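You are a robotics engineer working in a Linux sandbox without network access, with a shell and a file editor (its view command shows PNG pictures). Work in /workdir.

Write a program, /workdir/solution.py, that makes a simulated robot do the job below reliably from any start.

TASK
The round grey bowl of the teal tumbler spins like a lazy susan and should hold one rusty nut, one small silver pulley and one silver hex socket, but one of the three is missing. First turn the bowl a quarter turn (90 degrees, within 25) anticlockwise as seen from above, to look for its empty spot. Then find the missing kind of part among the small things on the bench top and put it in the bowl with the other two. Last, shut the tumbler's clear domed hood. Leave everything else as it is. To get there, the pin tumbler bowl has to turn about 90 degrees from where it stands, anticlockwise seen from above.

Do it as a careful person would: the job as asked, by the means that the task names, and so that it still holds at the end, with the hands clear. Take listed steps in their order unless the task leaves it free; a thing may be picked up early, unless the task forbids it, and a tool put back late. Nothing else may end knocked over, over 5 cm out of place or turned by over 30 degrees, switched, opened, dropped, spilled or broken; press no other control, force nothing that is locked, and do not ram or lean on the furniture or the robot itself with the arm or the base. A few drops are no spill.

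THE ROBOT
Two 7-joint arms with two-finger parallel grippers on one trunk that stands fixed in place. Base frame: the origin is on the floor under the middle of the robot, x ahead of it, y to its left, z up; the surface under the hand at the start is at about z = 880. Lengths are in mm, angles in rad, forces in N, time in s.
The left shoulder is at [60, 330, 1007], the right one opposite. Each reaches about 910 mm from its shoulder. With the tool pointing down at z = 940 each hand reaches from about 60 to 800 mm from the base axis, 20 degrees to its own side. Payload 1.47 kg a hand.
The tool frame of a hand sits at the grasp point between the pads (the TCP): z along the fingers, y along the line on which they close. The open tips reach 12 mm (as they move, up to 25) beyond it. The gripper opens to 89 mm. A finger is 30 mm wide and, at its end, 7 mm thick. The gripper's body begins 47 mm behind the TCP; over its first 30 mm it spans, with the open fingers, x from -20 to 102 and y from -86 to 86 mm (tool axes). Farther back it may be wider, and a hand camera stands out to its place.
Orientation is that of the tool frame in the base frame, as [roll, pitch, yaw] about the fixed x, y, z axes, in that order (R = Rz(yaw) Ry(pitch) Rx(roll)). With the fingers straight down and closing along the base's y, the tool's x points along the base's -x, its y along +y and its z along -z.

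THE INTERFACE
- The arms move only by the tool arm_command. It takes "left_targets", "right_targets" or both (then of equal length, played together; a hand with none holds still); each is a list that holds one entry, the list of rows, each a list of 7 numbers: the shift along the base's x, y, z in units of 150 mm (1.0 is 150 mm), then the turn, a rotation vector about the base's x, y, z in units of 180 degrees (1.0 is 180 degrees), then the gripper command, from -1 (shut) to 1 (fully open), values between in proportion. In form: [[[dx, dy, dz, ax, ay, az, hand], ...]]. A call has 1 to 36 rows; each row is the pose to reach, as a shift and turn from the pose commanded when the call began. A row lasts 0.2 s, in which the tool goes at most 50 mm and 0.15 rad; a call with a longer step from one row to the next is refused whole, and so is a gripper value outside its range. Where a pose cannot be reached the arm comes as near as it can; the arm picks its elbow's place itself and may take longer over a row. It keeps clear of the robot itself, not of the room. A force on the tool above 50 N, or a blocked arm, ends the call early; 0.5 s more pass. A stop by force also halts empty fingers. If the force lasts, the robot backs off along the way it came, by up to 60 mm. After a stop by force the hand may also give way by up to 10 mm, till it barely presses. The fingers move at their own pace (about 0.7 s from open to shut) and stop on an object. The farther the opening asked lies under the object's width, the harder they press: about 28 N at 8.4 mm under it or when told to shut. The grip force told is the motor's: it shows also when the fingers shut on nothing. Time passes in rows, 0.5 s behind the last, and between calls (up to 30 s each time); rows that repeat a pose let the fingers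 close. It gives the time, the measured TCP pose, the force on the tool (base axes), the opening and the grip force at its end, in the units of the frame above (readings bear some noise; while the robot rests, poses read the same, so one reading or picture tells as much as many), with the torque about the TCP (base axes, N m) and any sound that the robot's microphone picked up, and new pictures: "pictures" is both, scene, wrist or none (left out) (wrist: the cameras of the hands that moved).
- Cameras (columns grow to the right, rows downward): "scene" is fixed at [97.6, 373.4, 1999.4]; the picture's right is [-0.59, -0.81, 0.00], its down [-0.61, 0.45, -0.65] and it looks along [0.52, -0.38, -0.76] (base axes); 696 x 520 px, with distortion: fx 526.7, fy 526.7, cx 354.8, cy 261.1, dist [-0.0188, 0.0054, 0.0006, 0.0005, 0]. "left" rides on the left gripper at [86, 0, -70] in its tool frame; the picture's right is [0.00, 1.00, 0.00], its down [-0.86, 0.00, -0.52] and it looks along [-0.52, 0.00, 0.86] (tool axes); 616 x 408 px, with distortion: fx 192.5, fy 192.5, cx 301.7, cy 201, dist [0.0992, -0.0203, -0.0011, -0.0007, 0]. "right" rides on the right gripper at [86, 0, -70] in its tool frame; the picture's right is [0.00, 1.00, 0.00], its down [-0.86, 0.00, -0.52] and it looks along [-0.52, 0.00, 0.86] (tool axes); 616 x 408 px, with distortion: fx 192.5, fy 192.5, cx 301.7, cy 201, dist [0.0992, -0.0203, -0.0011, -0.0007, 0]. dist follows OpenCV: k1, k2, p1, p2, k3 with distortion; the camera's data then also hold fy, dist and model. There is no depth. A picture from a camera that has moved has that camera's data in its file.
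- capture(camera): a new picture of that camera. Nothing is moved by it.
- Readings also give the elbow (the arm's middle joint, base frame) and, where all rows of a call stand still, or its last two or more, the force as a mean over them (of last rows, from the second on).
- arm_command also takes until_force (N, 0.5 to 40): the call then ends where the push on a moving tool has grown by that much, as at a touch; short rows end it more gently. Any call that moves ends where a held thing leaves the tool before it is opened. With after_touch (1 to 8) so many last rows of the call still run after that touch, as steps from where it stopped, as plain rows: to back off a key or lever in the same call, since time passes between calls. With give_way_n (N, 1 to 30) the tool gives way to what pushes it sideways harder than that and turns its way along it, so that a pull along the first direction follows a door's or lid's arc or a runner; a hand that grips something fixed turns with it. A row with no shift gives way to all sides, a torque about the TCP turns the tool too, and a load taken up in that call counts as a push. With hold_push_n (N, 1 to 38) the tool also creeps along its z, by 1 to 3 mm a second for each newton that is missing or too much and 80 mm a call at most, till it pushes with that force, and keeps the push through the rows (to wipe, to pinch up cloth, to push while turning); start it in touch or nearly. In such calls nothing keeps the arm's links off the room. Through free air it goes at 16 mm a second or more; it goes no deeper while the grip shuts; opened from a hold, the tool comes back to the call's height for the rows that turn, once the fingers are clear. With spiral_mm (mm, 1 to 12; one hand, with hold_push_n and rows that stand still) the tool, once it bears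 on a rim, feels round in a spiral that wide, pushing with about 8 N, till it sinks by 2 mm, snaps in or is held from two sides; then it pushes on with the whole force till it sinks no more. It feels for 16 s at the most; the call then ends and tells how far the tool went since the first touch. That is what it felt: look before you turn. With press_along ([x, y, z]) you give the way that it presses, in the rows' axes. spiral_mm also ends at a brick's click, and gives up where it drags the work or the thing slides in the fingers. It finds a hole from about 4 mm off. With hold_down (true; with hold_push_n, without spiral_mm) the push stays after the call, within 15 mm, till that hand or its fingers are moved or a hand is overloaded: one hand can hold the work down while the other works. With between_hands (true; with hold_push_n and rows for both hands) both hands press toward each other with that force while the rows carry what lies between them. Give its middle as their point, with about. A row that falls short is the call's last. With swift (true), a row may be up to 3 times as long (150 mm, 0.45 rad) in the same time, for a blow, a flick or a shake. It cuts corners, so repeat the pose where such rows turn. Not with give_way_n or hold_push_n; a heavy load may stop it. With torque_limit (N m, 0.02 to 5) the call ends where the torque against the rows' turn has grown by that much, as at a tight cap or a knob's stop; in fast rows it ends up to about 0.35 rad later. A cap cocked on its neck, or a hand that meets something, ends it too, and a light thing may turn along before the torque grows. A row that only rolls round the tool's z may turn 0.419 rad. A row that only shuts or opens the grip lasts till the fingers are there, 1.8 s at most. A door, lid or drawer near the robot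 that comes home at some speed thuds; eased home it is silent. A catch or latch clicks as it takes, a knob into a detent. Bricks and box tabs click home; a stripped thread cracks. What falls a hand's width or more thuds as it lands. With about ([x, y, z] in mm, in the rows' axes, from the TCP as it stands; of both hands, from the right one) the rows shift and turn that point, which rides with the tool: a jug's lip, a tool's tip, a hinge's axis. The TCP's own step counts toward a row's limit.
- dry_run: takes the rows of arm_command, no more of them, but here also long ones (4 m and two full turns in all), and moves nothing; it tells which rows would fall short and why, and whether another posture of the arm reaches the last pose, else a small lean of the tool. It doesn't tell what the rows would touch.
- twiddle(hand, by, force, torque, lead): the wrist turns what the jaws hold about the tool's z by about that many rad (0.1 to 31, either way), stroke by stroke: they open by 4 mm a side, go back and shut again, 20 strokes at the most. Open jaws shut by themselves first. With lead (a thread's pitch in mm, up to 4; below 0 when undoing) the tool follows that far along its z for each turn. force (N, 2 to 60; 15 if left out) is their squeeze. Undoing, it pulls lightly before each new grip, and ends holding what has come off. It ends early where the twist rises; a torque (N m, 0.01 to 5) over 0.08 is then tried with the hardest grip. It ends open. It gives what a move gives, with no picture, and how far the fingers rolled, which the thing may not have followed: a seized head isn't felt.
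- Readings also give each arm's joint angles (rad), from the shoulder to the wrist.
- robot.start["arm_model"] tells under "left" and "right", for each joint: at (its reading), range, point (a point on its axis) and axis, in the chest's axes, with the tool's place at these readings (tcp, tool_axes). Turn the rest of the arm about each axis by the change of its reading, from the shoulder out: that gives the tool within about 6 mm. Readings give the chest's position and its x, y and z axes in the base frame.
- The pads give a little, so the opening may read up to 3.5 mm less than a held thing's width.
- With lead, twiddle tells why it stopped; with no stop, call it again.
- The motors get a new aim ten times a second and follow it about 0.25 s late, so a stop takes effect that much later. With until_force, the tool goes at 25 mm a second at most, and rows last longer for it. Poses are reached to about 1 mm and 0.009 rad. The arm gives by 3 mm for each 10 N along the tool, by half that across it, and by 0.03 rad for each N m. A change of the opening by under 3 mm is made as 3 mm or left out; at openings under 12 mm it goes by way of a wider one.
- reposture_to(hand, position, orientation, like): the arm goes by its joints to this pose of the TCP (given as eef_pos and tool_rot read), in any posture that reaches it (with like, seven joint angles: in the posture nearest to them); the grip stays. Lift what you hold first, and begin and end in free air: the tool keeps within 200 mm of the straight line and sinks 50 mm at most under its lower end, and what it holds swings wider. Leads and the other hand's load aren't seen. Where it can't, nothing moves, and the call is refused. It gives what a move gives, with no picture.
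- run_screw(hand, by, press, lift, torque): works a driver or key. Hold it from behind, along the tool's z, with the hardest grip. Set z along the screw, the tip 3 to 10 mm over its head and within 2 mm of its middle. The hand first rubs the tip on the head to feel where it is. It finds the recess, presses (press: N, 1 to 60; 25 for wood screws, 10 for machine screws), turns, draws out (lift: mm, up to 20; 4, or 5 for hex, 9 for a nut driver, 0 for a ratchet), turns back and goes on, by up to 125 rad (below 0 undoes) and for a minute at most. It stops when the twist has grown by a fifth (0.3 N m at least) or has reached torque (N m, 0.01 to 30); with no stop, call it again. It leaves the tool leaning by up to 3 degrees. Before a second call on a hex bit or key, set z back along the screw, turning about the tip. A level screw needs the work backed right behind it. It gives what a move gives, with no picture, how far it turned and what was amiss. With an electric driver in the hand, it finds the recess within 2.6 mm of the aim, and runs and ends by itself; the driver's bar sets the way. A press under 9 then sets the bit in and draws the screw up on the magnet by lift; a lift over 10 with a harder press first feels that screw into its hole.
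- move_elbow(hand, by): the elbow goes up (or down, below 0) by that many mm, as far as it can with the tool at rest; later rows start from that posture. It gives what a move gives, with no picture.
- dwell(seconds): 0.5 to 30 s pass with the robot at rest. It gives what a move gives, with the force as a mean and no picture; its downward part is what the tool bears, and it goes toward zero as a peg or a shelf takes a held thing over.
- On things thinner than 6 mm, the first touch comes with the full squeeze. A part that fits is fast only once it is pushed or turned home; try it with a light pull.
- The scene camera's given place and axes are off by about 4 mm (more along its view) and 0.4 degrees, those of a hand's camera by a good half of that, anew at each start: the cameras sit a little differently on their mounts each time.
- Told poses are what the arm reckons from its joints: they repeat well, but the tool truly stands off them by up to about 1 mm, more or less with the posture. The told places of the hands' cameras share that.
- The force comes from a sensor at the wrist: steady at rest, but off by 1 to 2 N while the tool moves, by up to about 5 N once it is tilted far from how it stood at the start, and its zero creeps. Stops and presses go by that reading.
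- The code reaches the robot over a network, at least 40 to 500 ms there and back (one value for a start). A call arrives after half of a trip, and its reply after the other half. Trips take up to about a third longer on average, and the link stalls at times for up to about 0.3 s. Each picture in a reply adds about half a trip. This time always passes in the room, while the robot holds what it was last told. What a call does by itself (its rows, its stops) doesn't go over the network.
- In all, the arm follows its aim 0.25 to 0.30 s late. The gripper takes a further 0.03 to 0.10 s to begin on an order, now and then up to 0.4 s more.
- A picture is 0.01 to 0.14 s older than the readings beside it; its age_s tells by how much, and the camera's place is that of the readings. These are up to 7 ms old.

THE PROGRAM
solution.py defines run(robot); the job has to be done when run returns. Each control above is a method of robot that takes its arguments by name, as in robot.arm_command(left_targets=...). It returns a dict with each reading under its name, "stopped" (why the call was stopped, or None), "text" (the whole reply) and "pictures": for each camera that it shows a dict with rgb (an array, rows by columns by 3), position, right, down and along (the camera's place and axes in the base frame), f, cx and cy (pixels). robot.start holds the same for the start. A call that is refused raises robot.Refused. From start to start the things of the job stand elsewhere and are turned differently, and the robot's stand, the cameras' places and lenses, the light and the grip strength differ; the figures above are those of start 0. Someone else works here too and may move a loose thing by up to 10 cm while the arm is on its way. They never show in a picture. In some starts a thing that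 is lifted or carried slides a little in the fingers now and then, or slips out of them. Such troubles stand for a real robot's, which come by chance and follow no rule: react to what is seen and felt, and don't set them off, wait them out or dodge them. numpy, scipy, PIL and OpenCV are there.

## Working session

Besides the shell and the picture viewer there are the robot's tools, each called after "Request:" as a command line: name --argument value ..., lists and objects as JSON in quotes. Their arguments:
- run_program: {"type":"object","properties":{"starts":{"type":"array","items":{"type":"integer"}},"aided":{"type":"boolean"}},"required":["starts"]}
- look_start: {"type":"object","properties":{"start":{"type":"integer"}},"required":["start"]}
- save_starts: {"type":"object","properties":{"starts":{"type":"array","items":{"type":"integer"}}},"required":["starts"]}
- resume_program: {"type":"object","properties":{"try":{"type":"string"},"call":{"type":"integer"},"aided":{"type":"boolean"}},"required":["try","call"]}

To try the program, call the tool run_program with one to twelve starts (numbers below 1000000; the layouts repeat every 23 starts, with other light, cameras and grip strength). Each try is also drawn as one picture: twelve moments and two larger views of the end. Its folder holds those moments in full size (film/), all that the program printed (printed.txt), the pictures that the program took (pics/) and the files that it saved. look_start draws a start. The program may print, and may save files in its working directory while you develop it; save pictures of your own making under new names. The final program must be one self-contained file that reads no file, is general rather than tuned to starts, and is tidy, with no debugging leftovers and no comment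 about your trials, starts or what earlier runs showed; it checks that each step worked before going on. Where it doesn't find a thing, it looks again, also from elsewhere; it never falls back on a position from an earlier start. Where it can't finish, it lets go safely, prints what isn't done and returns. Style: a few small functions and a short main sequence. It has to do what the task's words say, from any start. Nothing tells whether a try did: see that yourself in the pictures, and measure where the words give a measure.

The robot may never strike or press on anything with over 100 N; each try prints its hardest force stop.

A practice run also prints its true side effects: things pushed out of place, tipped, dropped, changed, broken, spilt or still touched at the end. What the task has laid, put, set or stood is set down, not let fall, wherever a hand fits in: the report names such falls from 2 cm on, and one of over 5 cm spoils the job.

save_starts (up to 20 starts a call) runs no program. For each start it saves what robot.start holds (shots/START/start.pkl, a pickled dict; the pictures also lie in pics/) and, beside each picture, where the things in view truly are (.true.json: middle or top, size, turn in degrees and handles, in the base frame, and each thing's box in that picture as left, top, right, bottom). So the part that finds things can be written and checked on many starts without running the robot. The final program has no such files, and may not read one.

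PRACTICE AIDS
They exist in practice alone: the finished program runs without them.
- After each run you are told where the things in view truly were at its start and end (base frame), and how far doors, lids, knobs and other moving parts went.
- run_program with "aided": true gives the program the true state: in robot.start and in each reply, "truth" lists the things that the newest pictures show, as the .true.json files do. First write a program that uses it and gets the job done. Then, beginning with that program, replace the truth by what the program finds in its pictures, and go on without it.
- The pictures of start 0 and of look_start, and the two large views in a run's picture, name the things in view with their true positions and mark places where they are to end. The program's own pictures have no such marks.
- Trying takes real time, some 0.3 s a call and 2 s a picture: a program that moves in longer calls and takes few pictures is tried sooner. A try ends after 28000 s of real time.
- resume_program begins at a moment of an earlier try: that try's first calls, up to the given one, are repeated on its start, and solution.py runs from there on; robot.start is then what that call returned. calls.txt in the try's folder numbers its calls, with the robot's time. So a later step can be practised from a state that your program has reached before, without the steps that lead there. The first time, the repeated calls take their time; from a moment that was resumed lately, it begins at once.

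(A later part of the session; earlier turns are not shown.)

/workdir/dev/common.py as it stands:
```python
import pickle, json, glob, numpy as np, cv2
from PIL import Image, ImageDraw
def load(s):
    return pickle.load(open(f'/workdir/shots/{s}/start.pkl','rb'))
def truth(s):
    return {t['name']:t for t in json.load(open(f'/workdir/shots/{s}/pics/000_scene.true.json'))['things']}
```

View /workdir/dev/scene0.png

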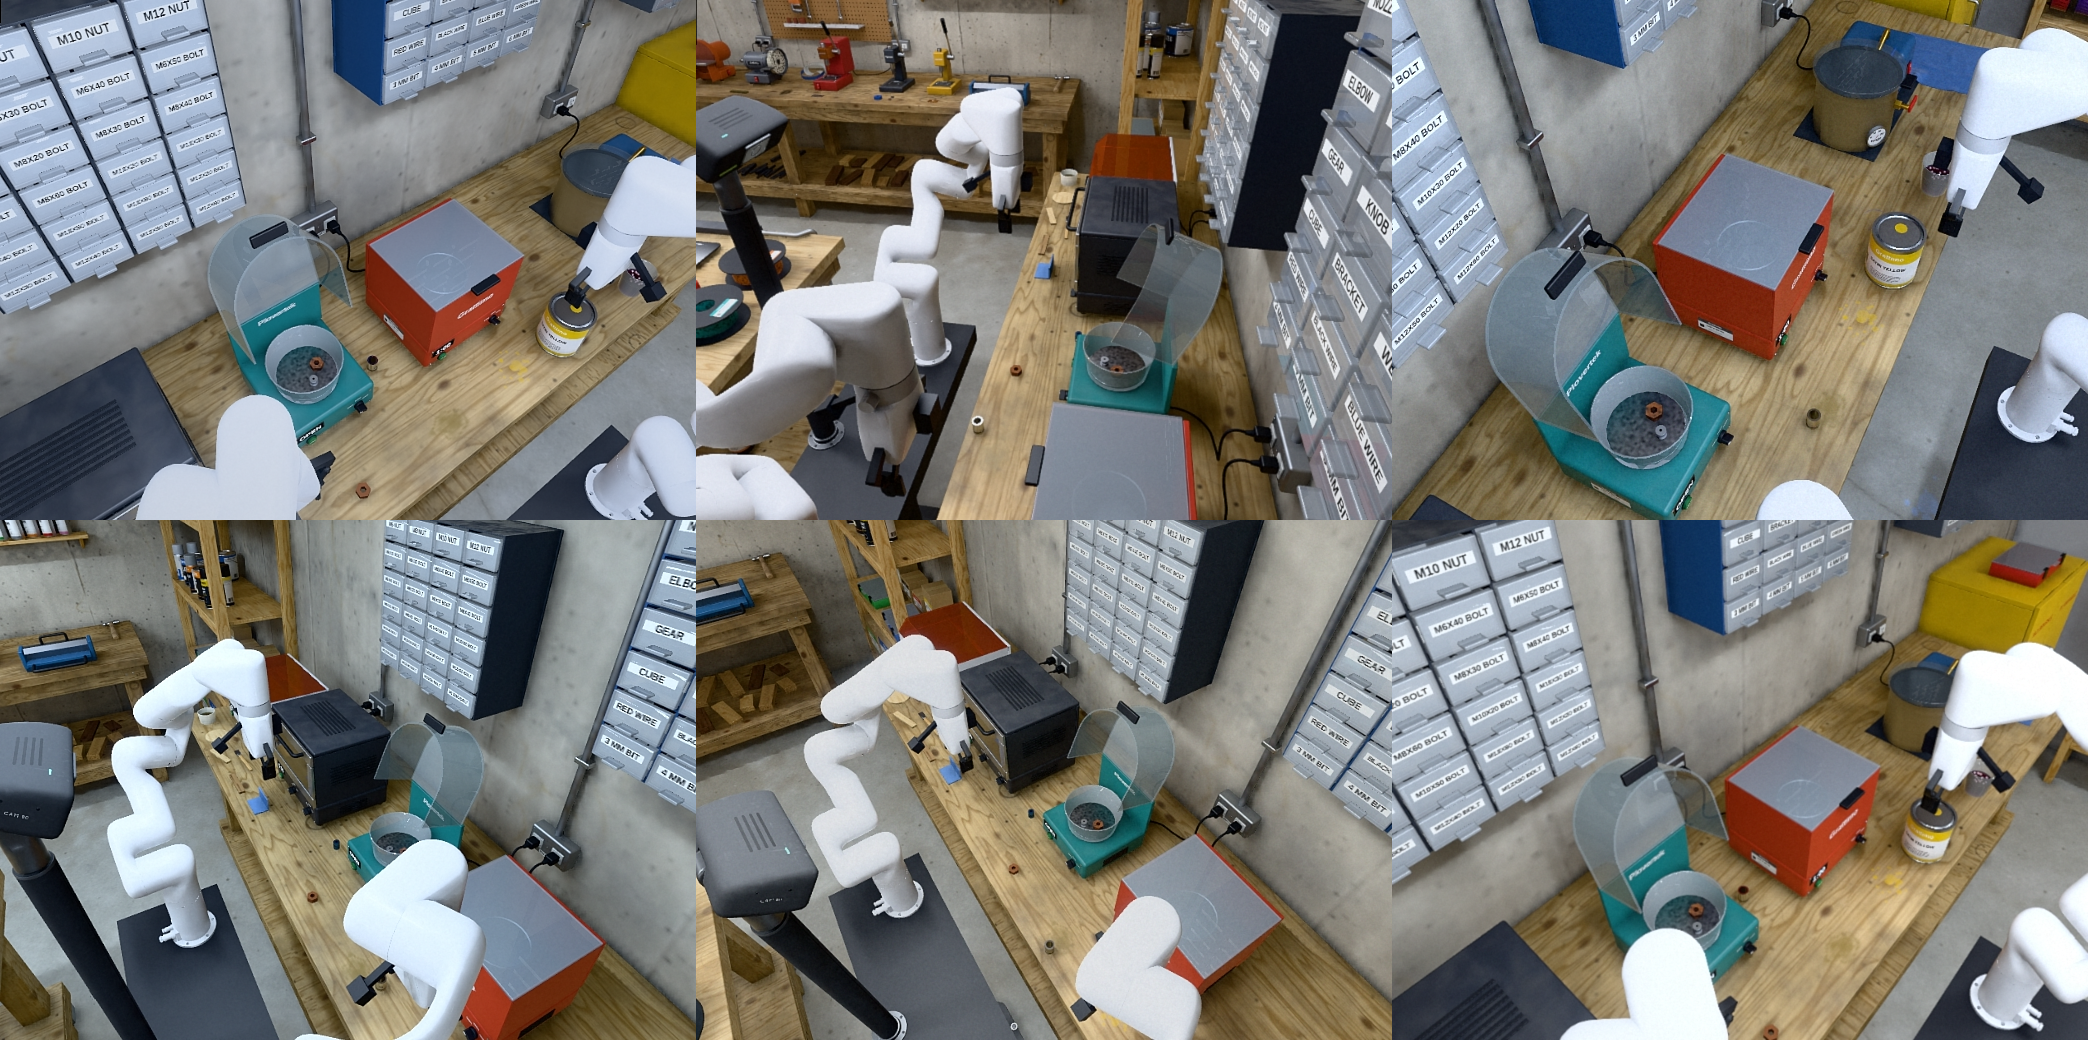

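View /workdir/dev/scene1.png

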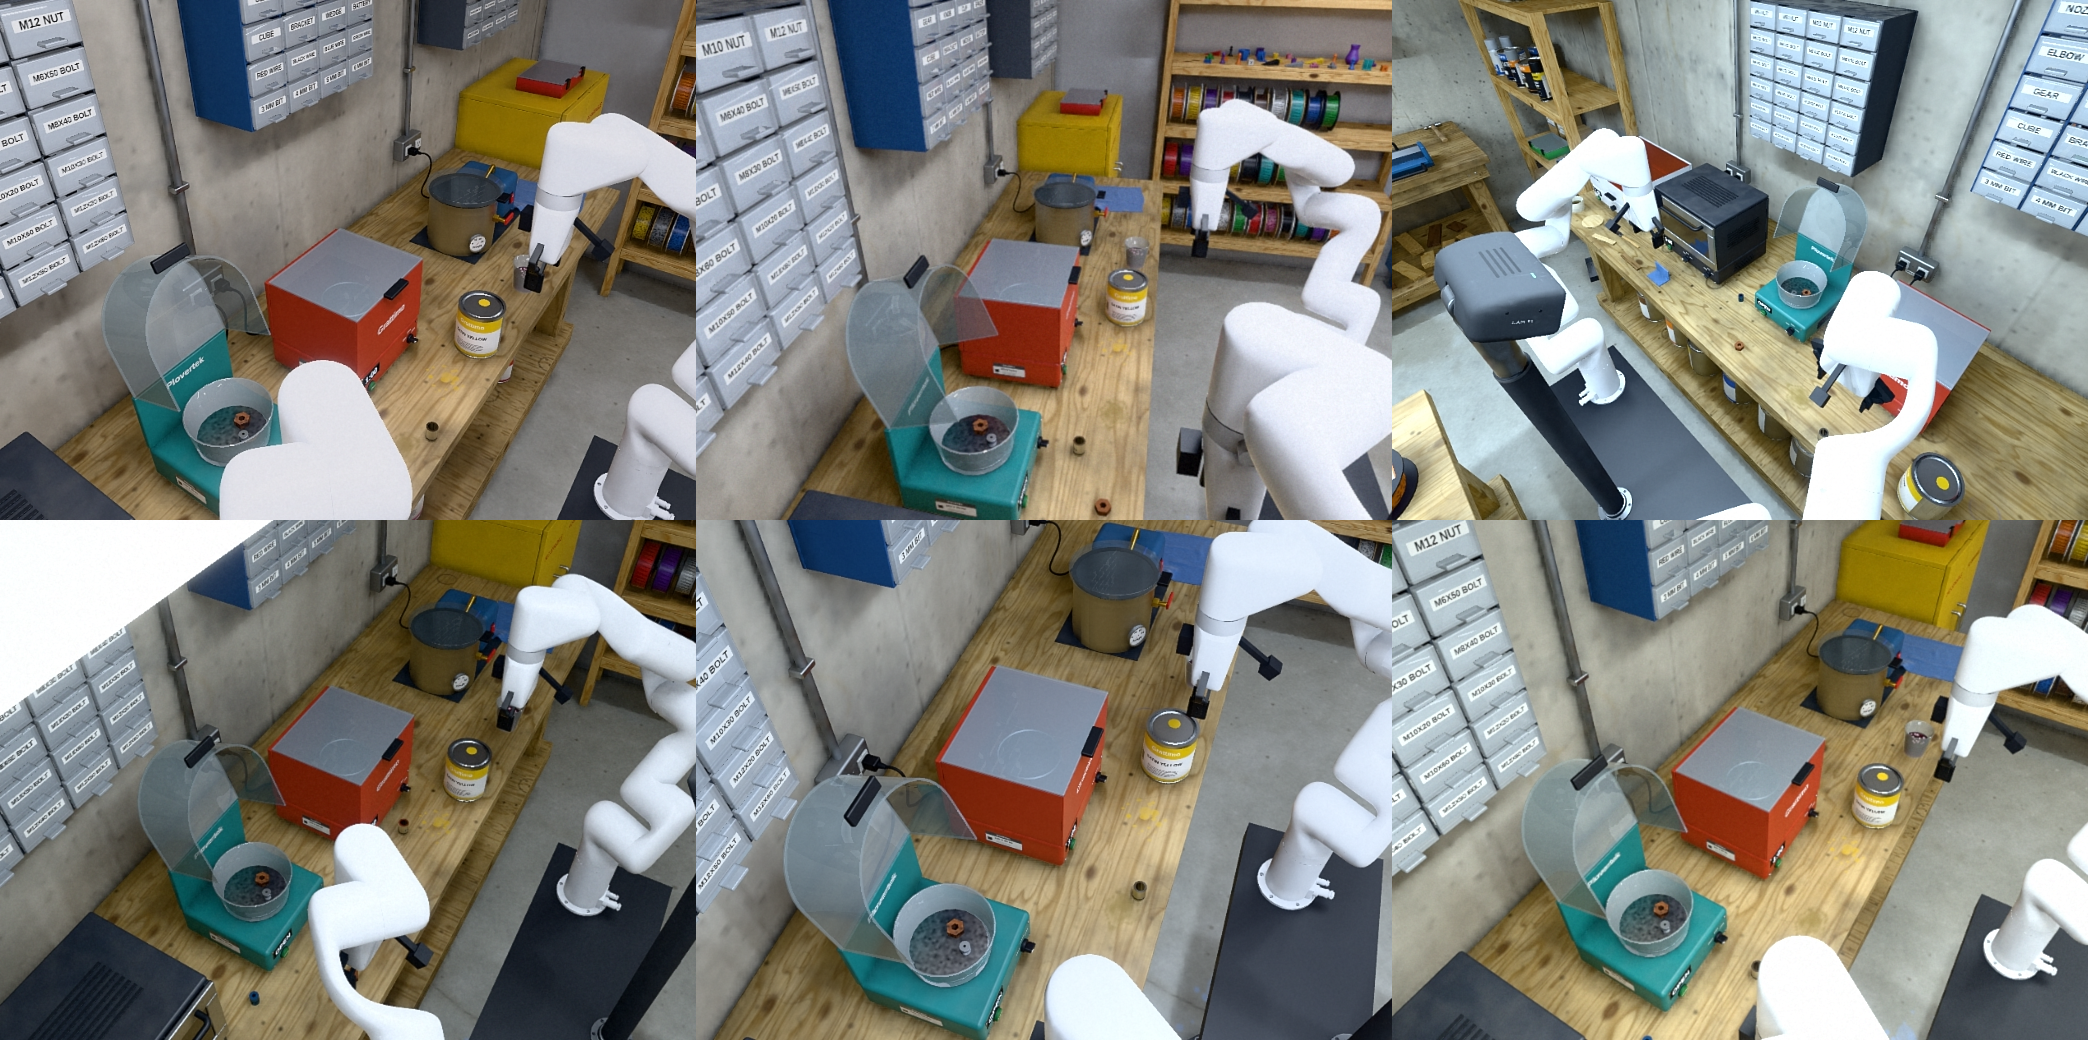

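View /workdir/dev/scene2.png

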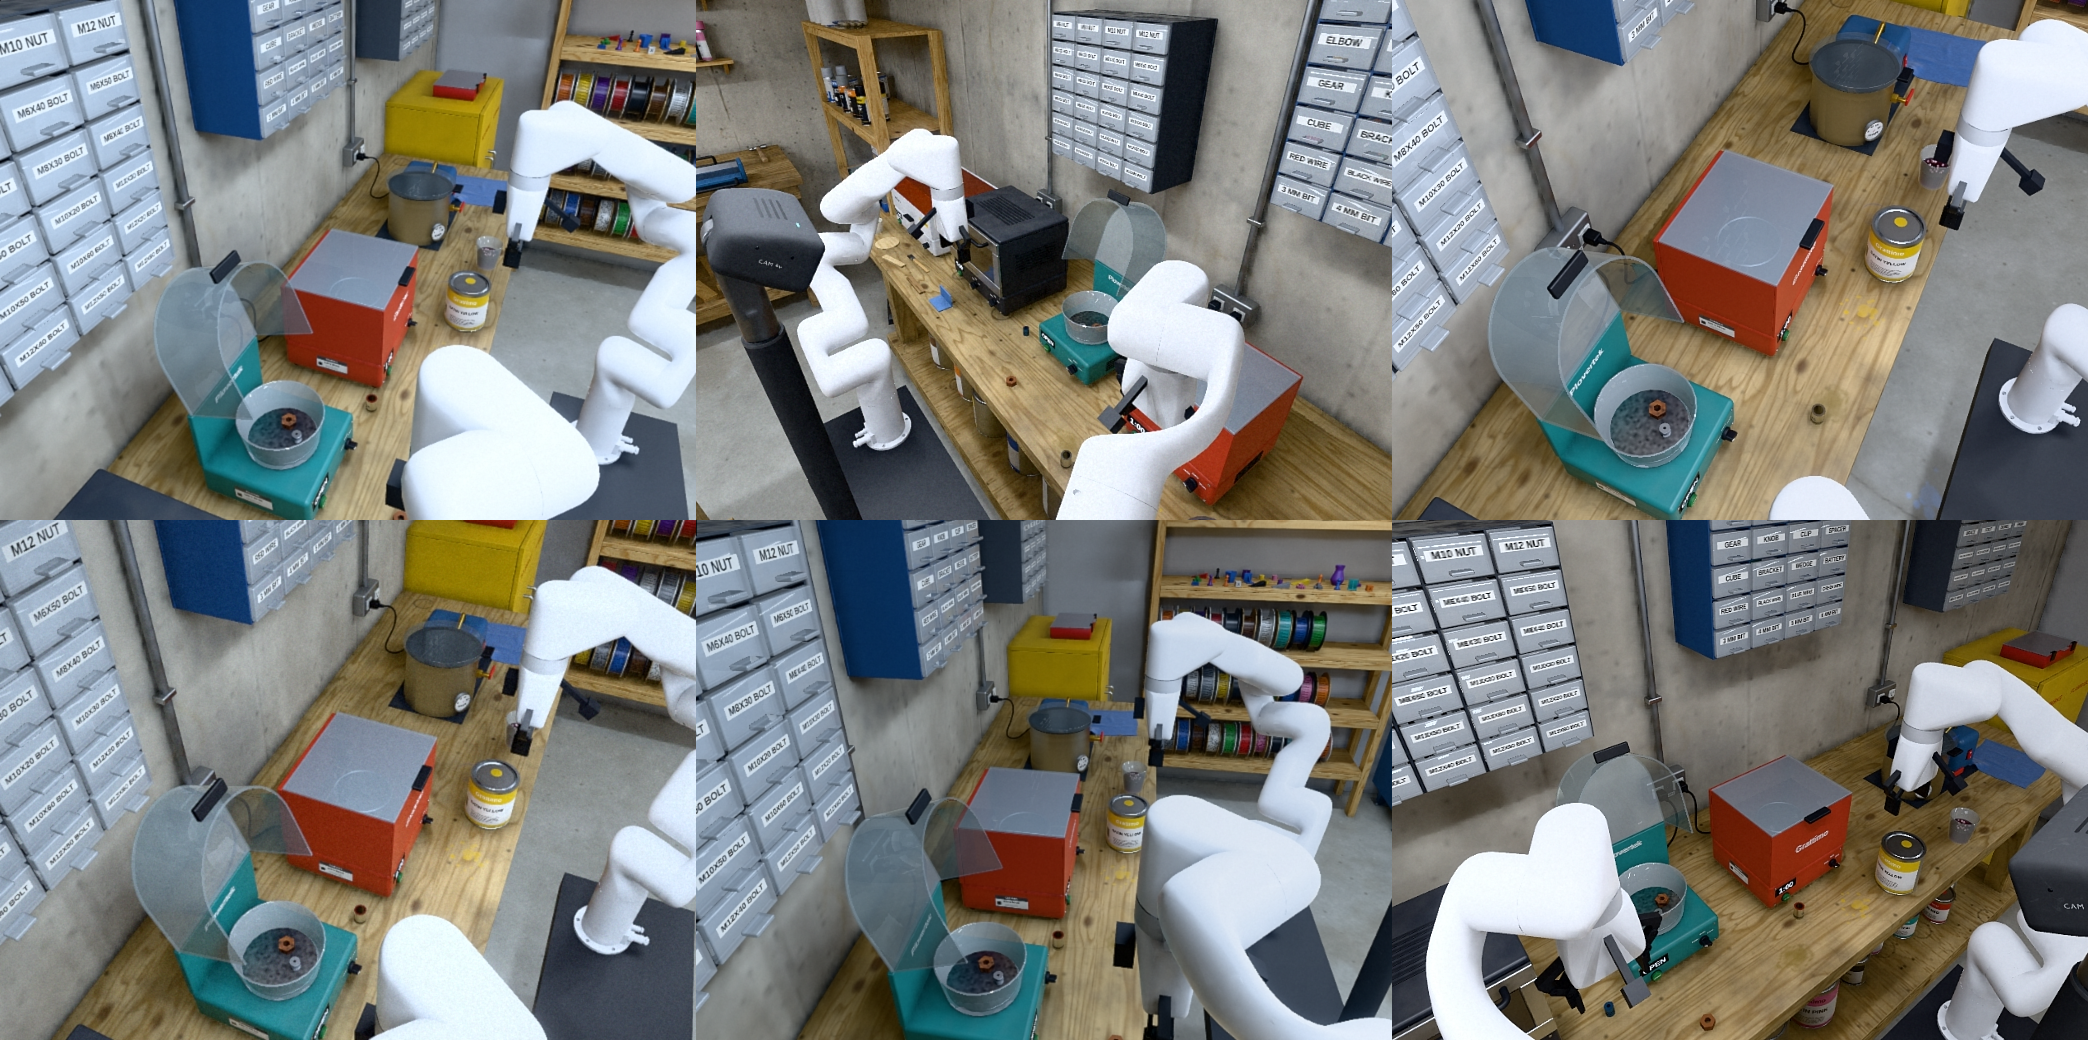

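View /workdir/dev/scene3.png

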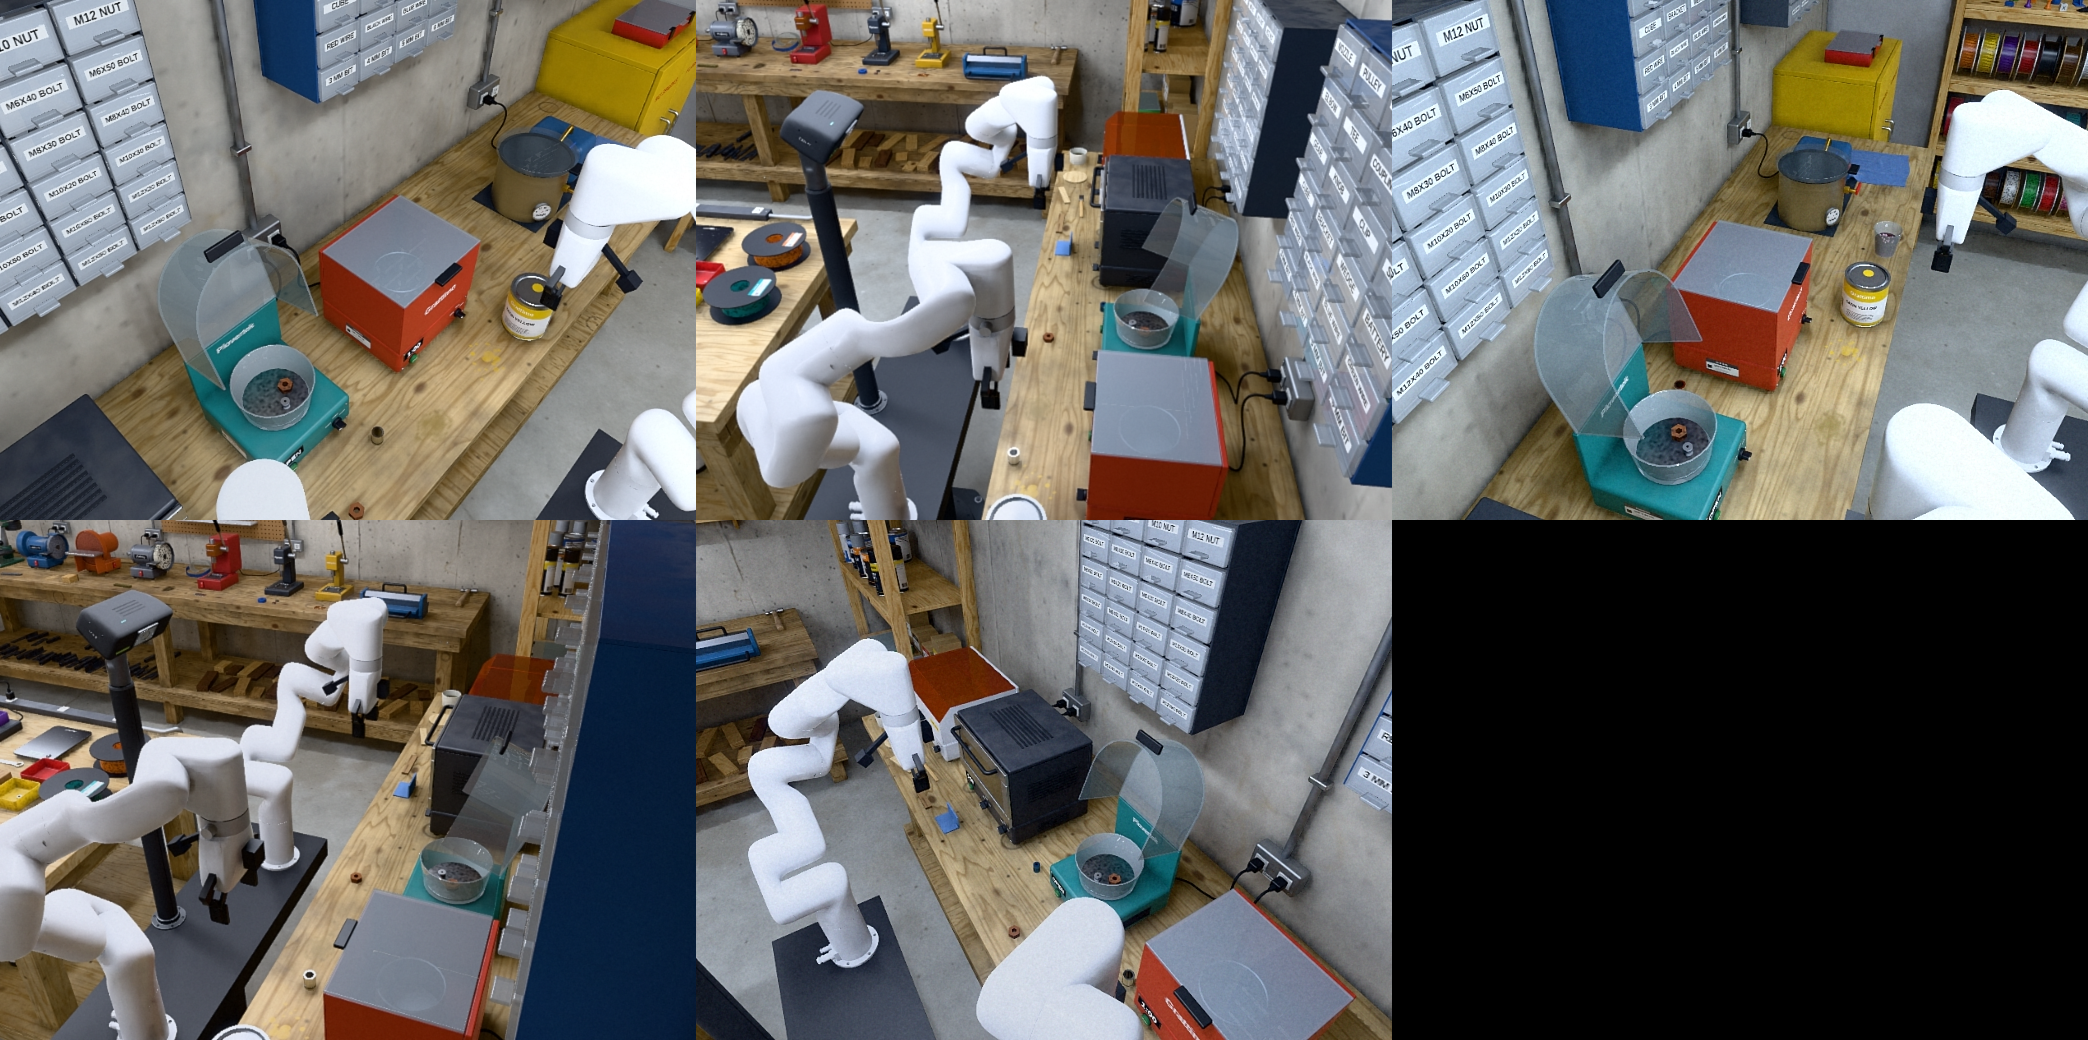

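```bash
cd /workdir; cat >> dev/common.py <<'EOF'
def Kd(p):
    K=np.array([[p['f'],0,p['cx']],[0,p.get('fy',p['f']),p['cy']],[0,0,1.]]); return K,np.array(p['dist'],float)
def Rc(p): return np.array([p['right'],p['down'],p['along']],float)
def proj(p,X):
    X=np.atleast_2d(np.array(X,float)); c=(X-np.array(p['position']))@Rc(p).T
    x,y=c[:,0]/c[:,2],c[:,1]/c[:,2]; k1,k2,p1,p2,k3=p['dist']; r2=x*x+y*y
    g=1+k1*r2+k2*r2*r2+k3*r2**3
    xd=x*g+2*p1*x*y+p2*(r2+2*x*x); yd=y*g+p1*(r2+2*y*y)+2*p2*x*y
    return np.c_[p['f']*xd+p['cx'],p.get('fy',p['f'])*yd+p['cy']]
def ray(p,uv):
    K,D=Kd(p); n=cv2.undistortPointsIter(np.array(uv,float).reshape(-1,1,2),K,D,None,None,(3,50,1e-9)).reshape(-1,2)
    d=np.c_[n,np.ones(len(n))]@Rc(p); return d/np.linalg.norm(d,axis=1)[:,None]
def onplane(p,uv,val,ax=2):
    d=ray(p,uv); o=np.array(p['position']); t=(val-o[ax])/d[:,ax]; return o+d*t[:,None]
def crop(p,X,half,out):
    u,v=proj(p,X)[0]; s=out/(2*half)
    M=np.array([[s,0,out/2-s*u],[0,s,out/2-s*v]])
    return cv2.warpAffine(p['rgb'],M,(out,out),flags=cv2.INTER_CUBIC)
def grid(ims,n):
    ims=list(ims)
    while len(ims)%n: ims.append(np.zeros_like(ims[0]))
    return np.vstack([np.hstack(ims[i:i+n]) for i in range(0,len(ims),n)])
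def save(a,f): Image.fromarray(a).save(f)
EOF
python - <<'EOF'
import sys; sys.path.insert(0,'dev')
from common import *
ims=[]
for s in [2,10,16,18,1,22]:
    T=truth(s); p=load(s)['pictures']['scene']; b=np.array(T['pin tumbler bowl']['centre'])+[40,0,130]
    ims.append(crop(p,b,p['f']*0.26,640))
save(grid(ims,3),'dev/a.png')
ims=[]
for s in [2,7,8,20]:
    P=load(s)['pictures']; ims+= [P['right']['rgb'],P['left']['rgb']]
save(grid(ims,2),'dev/b.png')
EOF
```

```text
(no output)
```

View /workdir/dev/a.png

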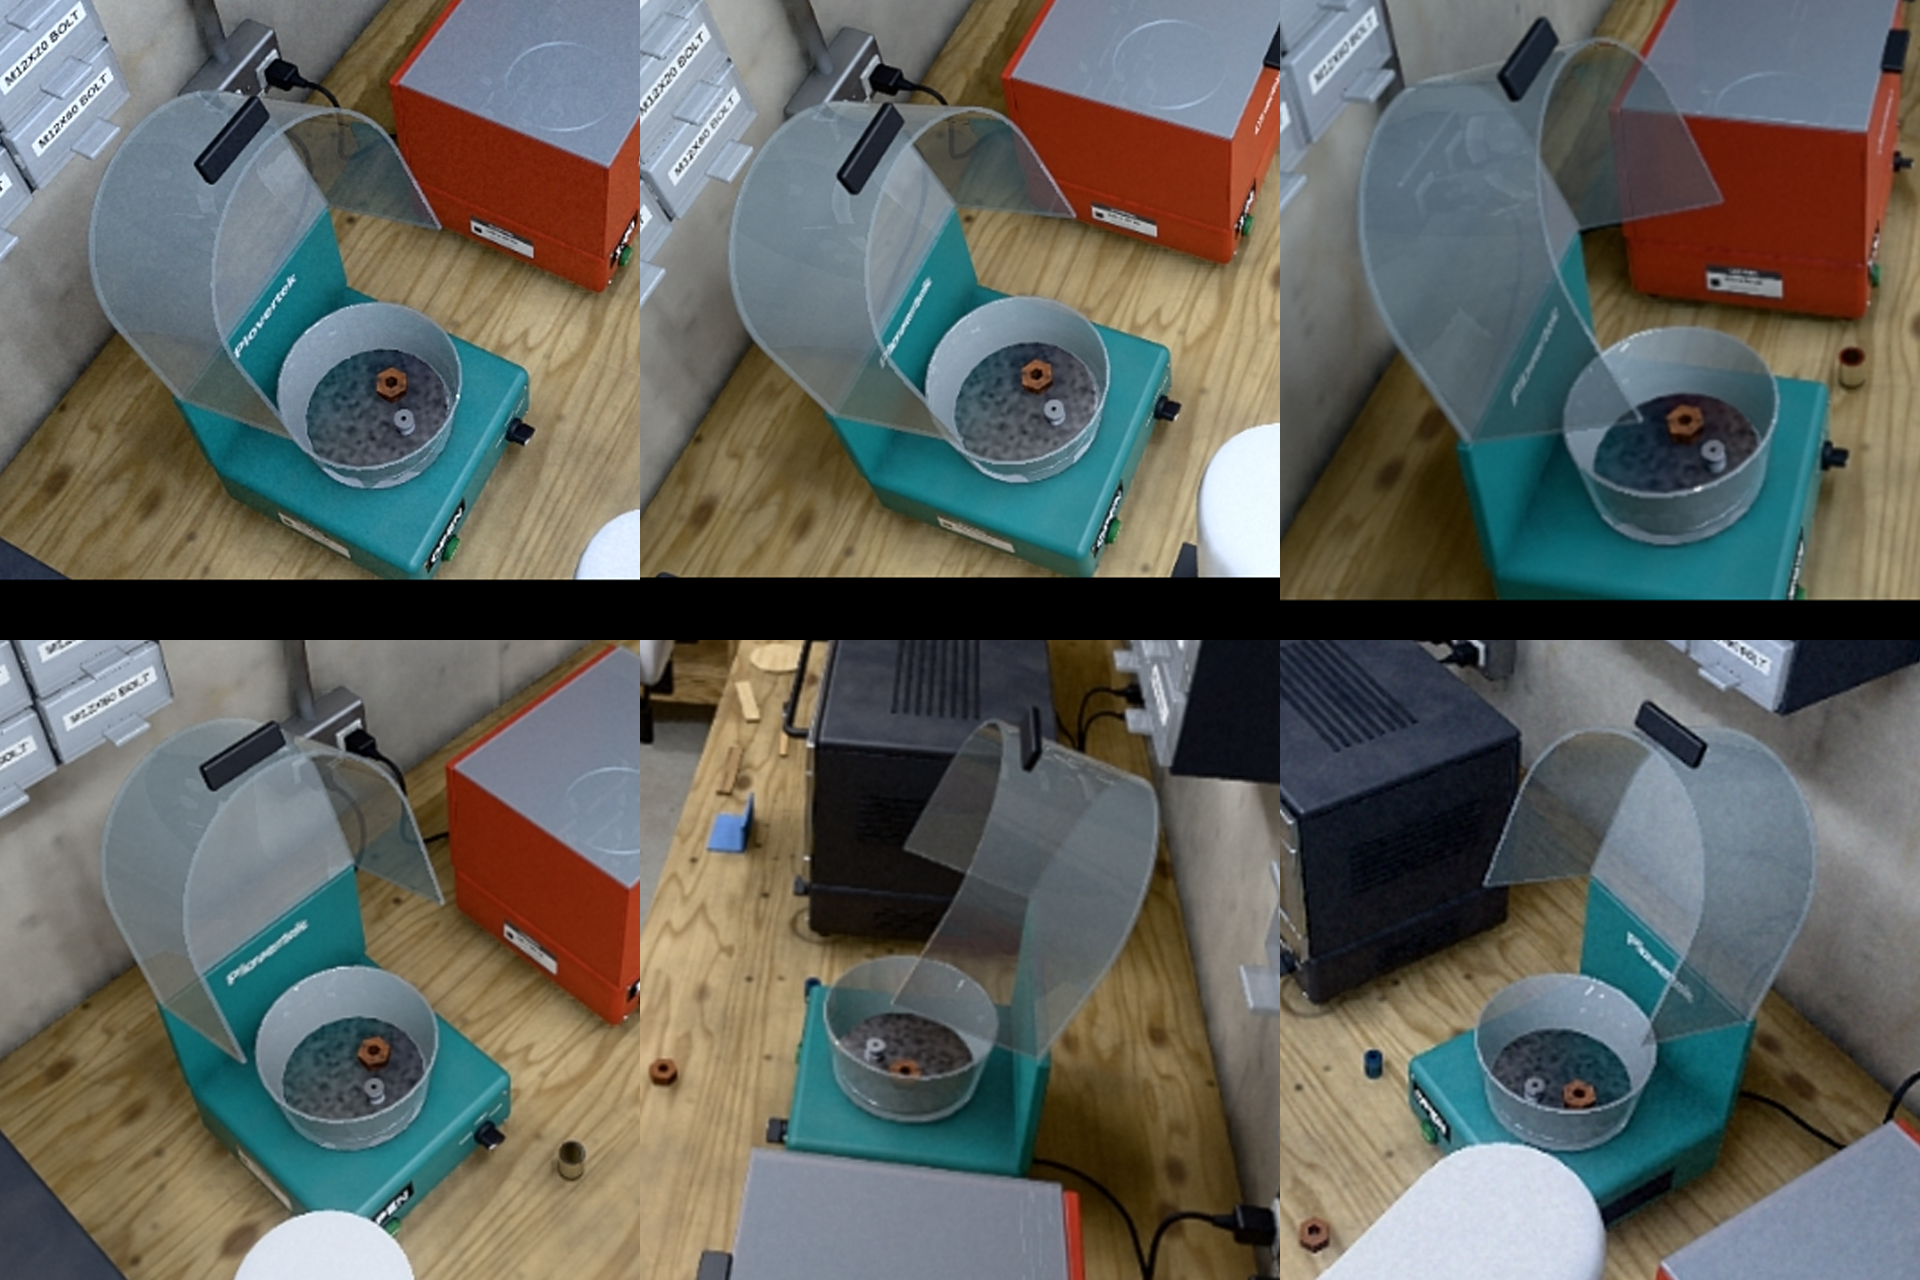

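View /workdir/dev/b.png

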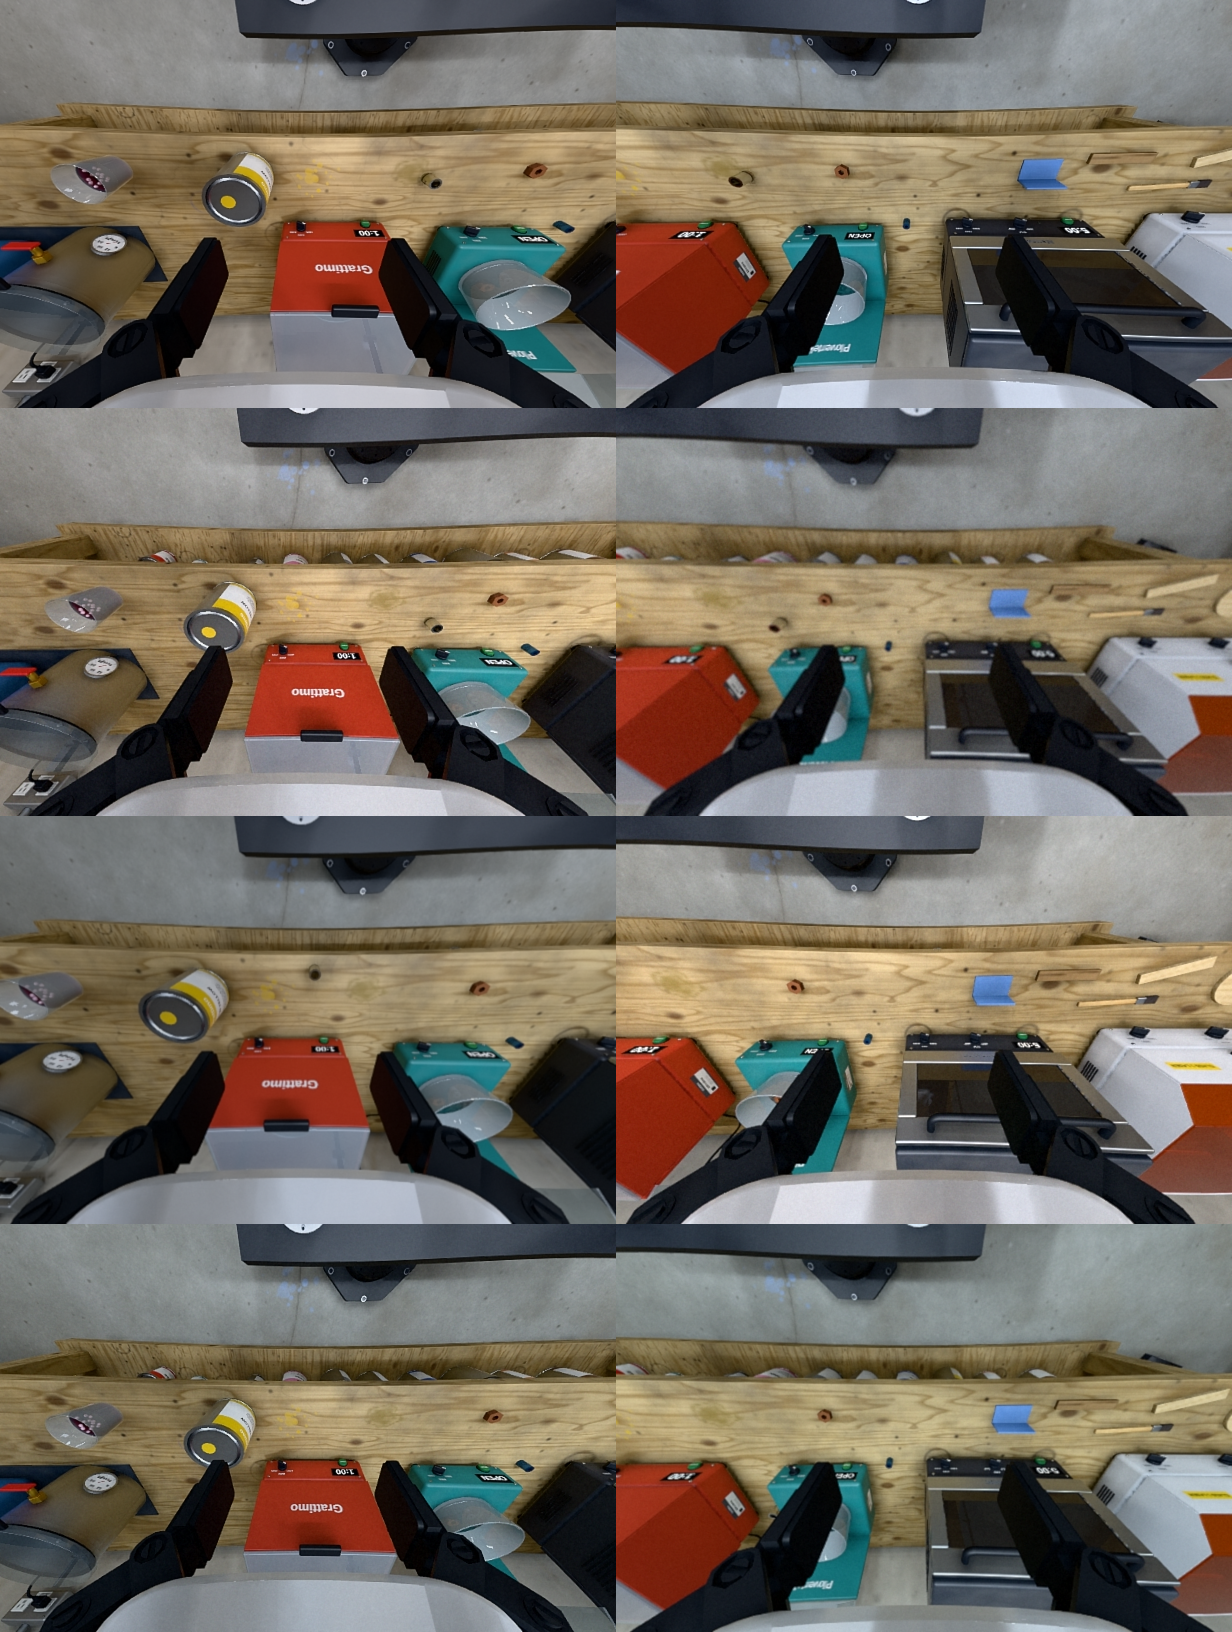

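```bash
cd /workdir; cat > dev/tri.py <<'EOF'
import sys; sys.path.insert(0,'dev')
from common import *
S=[2,10,16,18,1,22]
cams=[]
for s in S:
    T=truth(s); p=load(s)['pictures']['scene']; b=np.array(T['pin tumbler bowl']['centre'])
    c=proj(p,b+[40,0,130])[0]; sc=640/(2*p['f']*0.26); cams.append((p,b*[1,1,0],c,sc))
def tri(name,pts):
    A=np.zeros((3,3));r=np.zeros(3);L=[]
    for (u,v) in pts:
        i=int(v//640)*3+int(u//640); p,b,c,sc=cams[i]
        uv=c+(np.array([u%640,v%640])-320)/sc; d=ray(p,[uv])[0]; o=np.array(p['position'])-b
        M=np.eye(3)-np.outer(d,d);A+=M;r+=M@o;L.append((M,o))
    X=np.linalg.solve(A,r); print(name,X.round(0),[round(np.linalg.norm(M@(X-o)),1) for M,o in L])
tri('hood corner right',[(441,229),(1076,217),(1723,203),(444,904),(893,1003),(1644,1043)])
tri('hood corner left',[(1641,420),(244,1062),(904,849),(1485,885)])
tri('back top right',[(331,207),(964,205),(1578,233),(354,866),(1752,1020)])
tri('back top left',[(836,417),(1474,441),(1592,877)])
tri('base front right top',[(527,370),(1168,348),(1828,383),(510,1078),(790,1143)])
tri('knob',[(521,433),(1169,410),(1835,457),(490,1137),(777,1131)])
tri('handle top left',[(197,164),(838,175),(1500,75),(202,766),(1642,703)])
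tri('handle top right',[(259,99),(893,103),(1547,18),(274,722),(1706,745)])
tri('handle bot left',[(211,183),(853,194),(1516,100),(212,790),(1637,724)])
tri('handle bot right',[(269,121),(904,124),(1557,42),(282,745),(1698,768)])
tri('nut in bowl',[(391,381),(1037,374),(1684,420),(374,1051),(1579,1092)])
tri('pulley',[(404,417),(1054,409),(1715,450),(374,1086),(875,1046),(1535,1085)])
tri('spare nut',[(664,1069),(1314,1232)])
EOF
python dev/tri.py
```

```text
hood corner right [ -18. -107. 1152.] [np.float64(1.0), np.float64(4.4), np.float64(9.7), np.float64(8.0), np.float64(4.2), np.float64(11.2)]
hood corner left [ -17.  110. 1151.] [np.float64(9.8), np.float64(8.0), np.float64(3.0), np.float64(8.5)]
back top right [ 105. -109. 1101.] [np.float64(1.4), np.float64(9.4), np.float64(8.5), np.float64(11.7), np.float64(11.2)]
back top left [ 103.  103. 1100.] [np.float64(3.6), np.float64(7.1), np.float64(8.5)]
base front right top [-102. -101.  968.] [np.float64(3.4), np.float64(4.8), np.float64(8.6), np.float64(9.1), np.float64(3.4)]
knob [-118.  -57.  931.] [np.float64(2.5), np.float64(5.3), np.float64(6.4), np.float64(8.8), np.float64(2.2)]
handle top left [  75.   34. 1356.] [np.float64(1.8), np.float64(2.1), np.float64(7.4), np.float64(8.6), np.float64(2.7)]
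handle top right [  73.  -34. 1356.] [np.float64(0.8), np.float64(4.0), np.float64(9.6), np.float64(11.1), np.float64(7.3)]
handle bot left [  69.   34. 1337.] [np.float64(1.6), np.float64(2.0), np.float64(8.5), np.float64(8.9), np.float64(5.0)]
handle bot right [  68.  -33. 1336.] [np.float64(1.3), np.float64(4.0), np.float64(9.1), np.float64(10.5), np.float64(8.5)]
nut in bowl [  2. -27. 988.] [np.float64(1.8), np.float64(4.8), np.float64(8.8), np.float64(10.4), np.float64(7.4)]
pulley [-30.   1. 994.] [np.float64(1.9), np.float64(3.8), np.float64(10.1), np.float64(10.1), np.float64(3.0), np.float64(9.0)]
spare nut [-245.   14.  915.] [np.float64(4.0), np.float64(4.0)]
```

```bash
cd /workdir; cat > dev/base.py <<'EOF'
import numpy as np, cv2, pickle
from scipy.spatial.transform import Rotation, Slerp

def tool_axes(heading, tilt, flipped=True):
    R = Rotation.from_euler("ZY", [heading, 180 - tilt], degrees=True)
    return R * Rotation.from_euler("z", 180, degrees=True) if flipped else R

class Hand:
    def __init__(self, robot, side):
        self.robot, self.side = robot, side
        self.opening = 89.0
        self.last = robot.start
    def read(self, key): return np.array(self.last[f"{self.side}_{key}"], float)
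    @property
    def pos(self): return self.read("eef_pos")
    @property
    def rot(self): return Rotation.from_euler("xyz", self.read("tool_rot"))
    def rows(self, poses):
        grip = float(np.clip(self.opening / 44.5 - 1, -1, 1))
        return [[*((p - self.pos) / 150), *((R * self.rot.inv()).as_rotvec() / np.pi), grip] for p, R in poses]
    def follow(self, poses, **kw):
        for i in range(0, len(poses), 36):
            self.last = self.robot.arm_command(**{f"{self.side}_targets": [self.rows(poses[i:i+36])]}, **kw)
            if self.last["stopped"]:
                print("STOPPED", self.last["stopped"]); return False
        return True
    def line(self, pos, rot=None, step=40):
        pos = np.array(pos, float); rot = self.rot if rot is None else rot
        turn = (rot * self.rot.inv()).as_rotvec()
        n = int(max(np.linalg.norm(pos - self.pos) / step, np.linalg.norm(turn) / 0.13)) + 1
        return [(self.pos + (pos - self.pos) * t, Rotation.from_rotvec(turn * t) * self.rot) for t in np.arange(1, n + 1) / n]
    def move(self, pos, rot=None, step=40, **kw):
        ok = self.follow(self.line(pos, rot, step), **kw)
        print(self.side, "to", np.round(pos), "err", np.round(self.pos - pos, 1), "rot err", None if rot is None else round((rot * self.rot.inv()).magnitude(), 3), "F", self.read("wrist_force"), "q", self.read("joint angles"), "elbow", self.read("elbow"), "t", self.last["time_s"])
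        return ok
    def grip(self, opening):
        self.opening = opening
        self.follow([(self.pos, self.rot)])
        print(self.side, "grip", opening, self.read("grip_width"), self.read("grasp_force"), "F", self.read("wrist_force"), self.read("ft_torque"))
    def look(self, cam=None):
        cam = cam or self.side
        r = self.robot.capture(camera=cam)
        return r["pictures"][cam]
def truth(reply):
    t = reply["truth"]
    if isinstance(t, dict): t = t.get("things", t)
    return {x["name"]: x for x in t}
EOF
cat > dev/e1.py <<'EOF'
def run(robot):
    print(type(robot.start["truth"]), str(robot.start["truth"])[:300])
    T = truth(robot.start)
    B = np.array(T["pin tumbler bowl"]["centre"]) * [1, 1, 0]
    S = np.array(T["sixteen millimeter hex socket"]["centre"])
    L, R = Hand(robot, "left"), Hand(robot, "right")
    L.move(B + [-200, 60, 1200], tool_axes(0, 0, False)); L.look()
    L.move(B + [-110, 0, 1130], tool_axes(0, 0, False)); L.look(); L.look("scene")
    print(L.last["text"])
    L.move(B + [-250, 60, 1220], tool_axes(0, 0, False))
    L.move(B + [-250, 60, 1220], tool_axes(90, 0, False))
    L.move(B + [-250, 60, 1220], tool_axes(0, 0, True))
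    L.move(B + [-200, 0, 1180], tool_axes(0, 60, True)); L.look()
    L.move(B + [-60, 0, 1100], tool_axes(0, 35, True)); L.look(); L.look("scene")
    L.move(B + [-40, 0, 1065], tool_axes(0, 35, True)); L.look()
    L.move(B + [-200, 0, 1180], tool_axes(0, 60, True))
    L.move(B + [-150, 0, 1330], tool_axes(0, 90, True)); L.look()
    L.move(B + [-10, 0, 1350], tool_axes(0, 90, True)); L.look(); L.look("scene")
    L.move(B + [-150, 0, 1330], tool_axes(0, 90, True))
    L.move(B + [-250, 130, 1230], tool_axes(0, 60, True)); L.look()
    R.move([327, -300, 1230], tool_axes(90, 0, False))
    R.move([327, -300, 1230], tool_axes(0, 0, True))
    R.move([430, -200, 1200], tool_axes(20, 35, True)); R.look()
    R.move([S[0]-60, S[1], 1130], tool_axes(10, 35, True)); R.look(); R.look("scene"); L.look()
    R.move([S[0]-40, S[1], 1030], tool_axes(10, 35, True)); R.look(); L.look()
    R.move([S[0]-30, S[1], 970], tool_axes(10, 35, True)); R.look(); R.look("scene"); L.look()
EOF
cat dev/base.py dev/e1.py > solution.py
python - <<'EOF'
exec(open('/workdir/dev/base.py').read())
print(tool_axes(0,0,False).as_matrix().round(2)); print(tool_axes(0,35,True).as_matrix().round(2))
EOF
```

```text
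[[-1.  0.  0.]
 [ 0.  1.  0.]
 [-0.  0. -1.]]
[[ 0.82  0.    0.57]
 [ 0.   -1.    0.  ]
 [ 0.57  0.   -0.82]]
```

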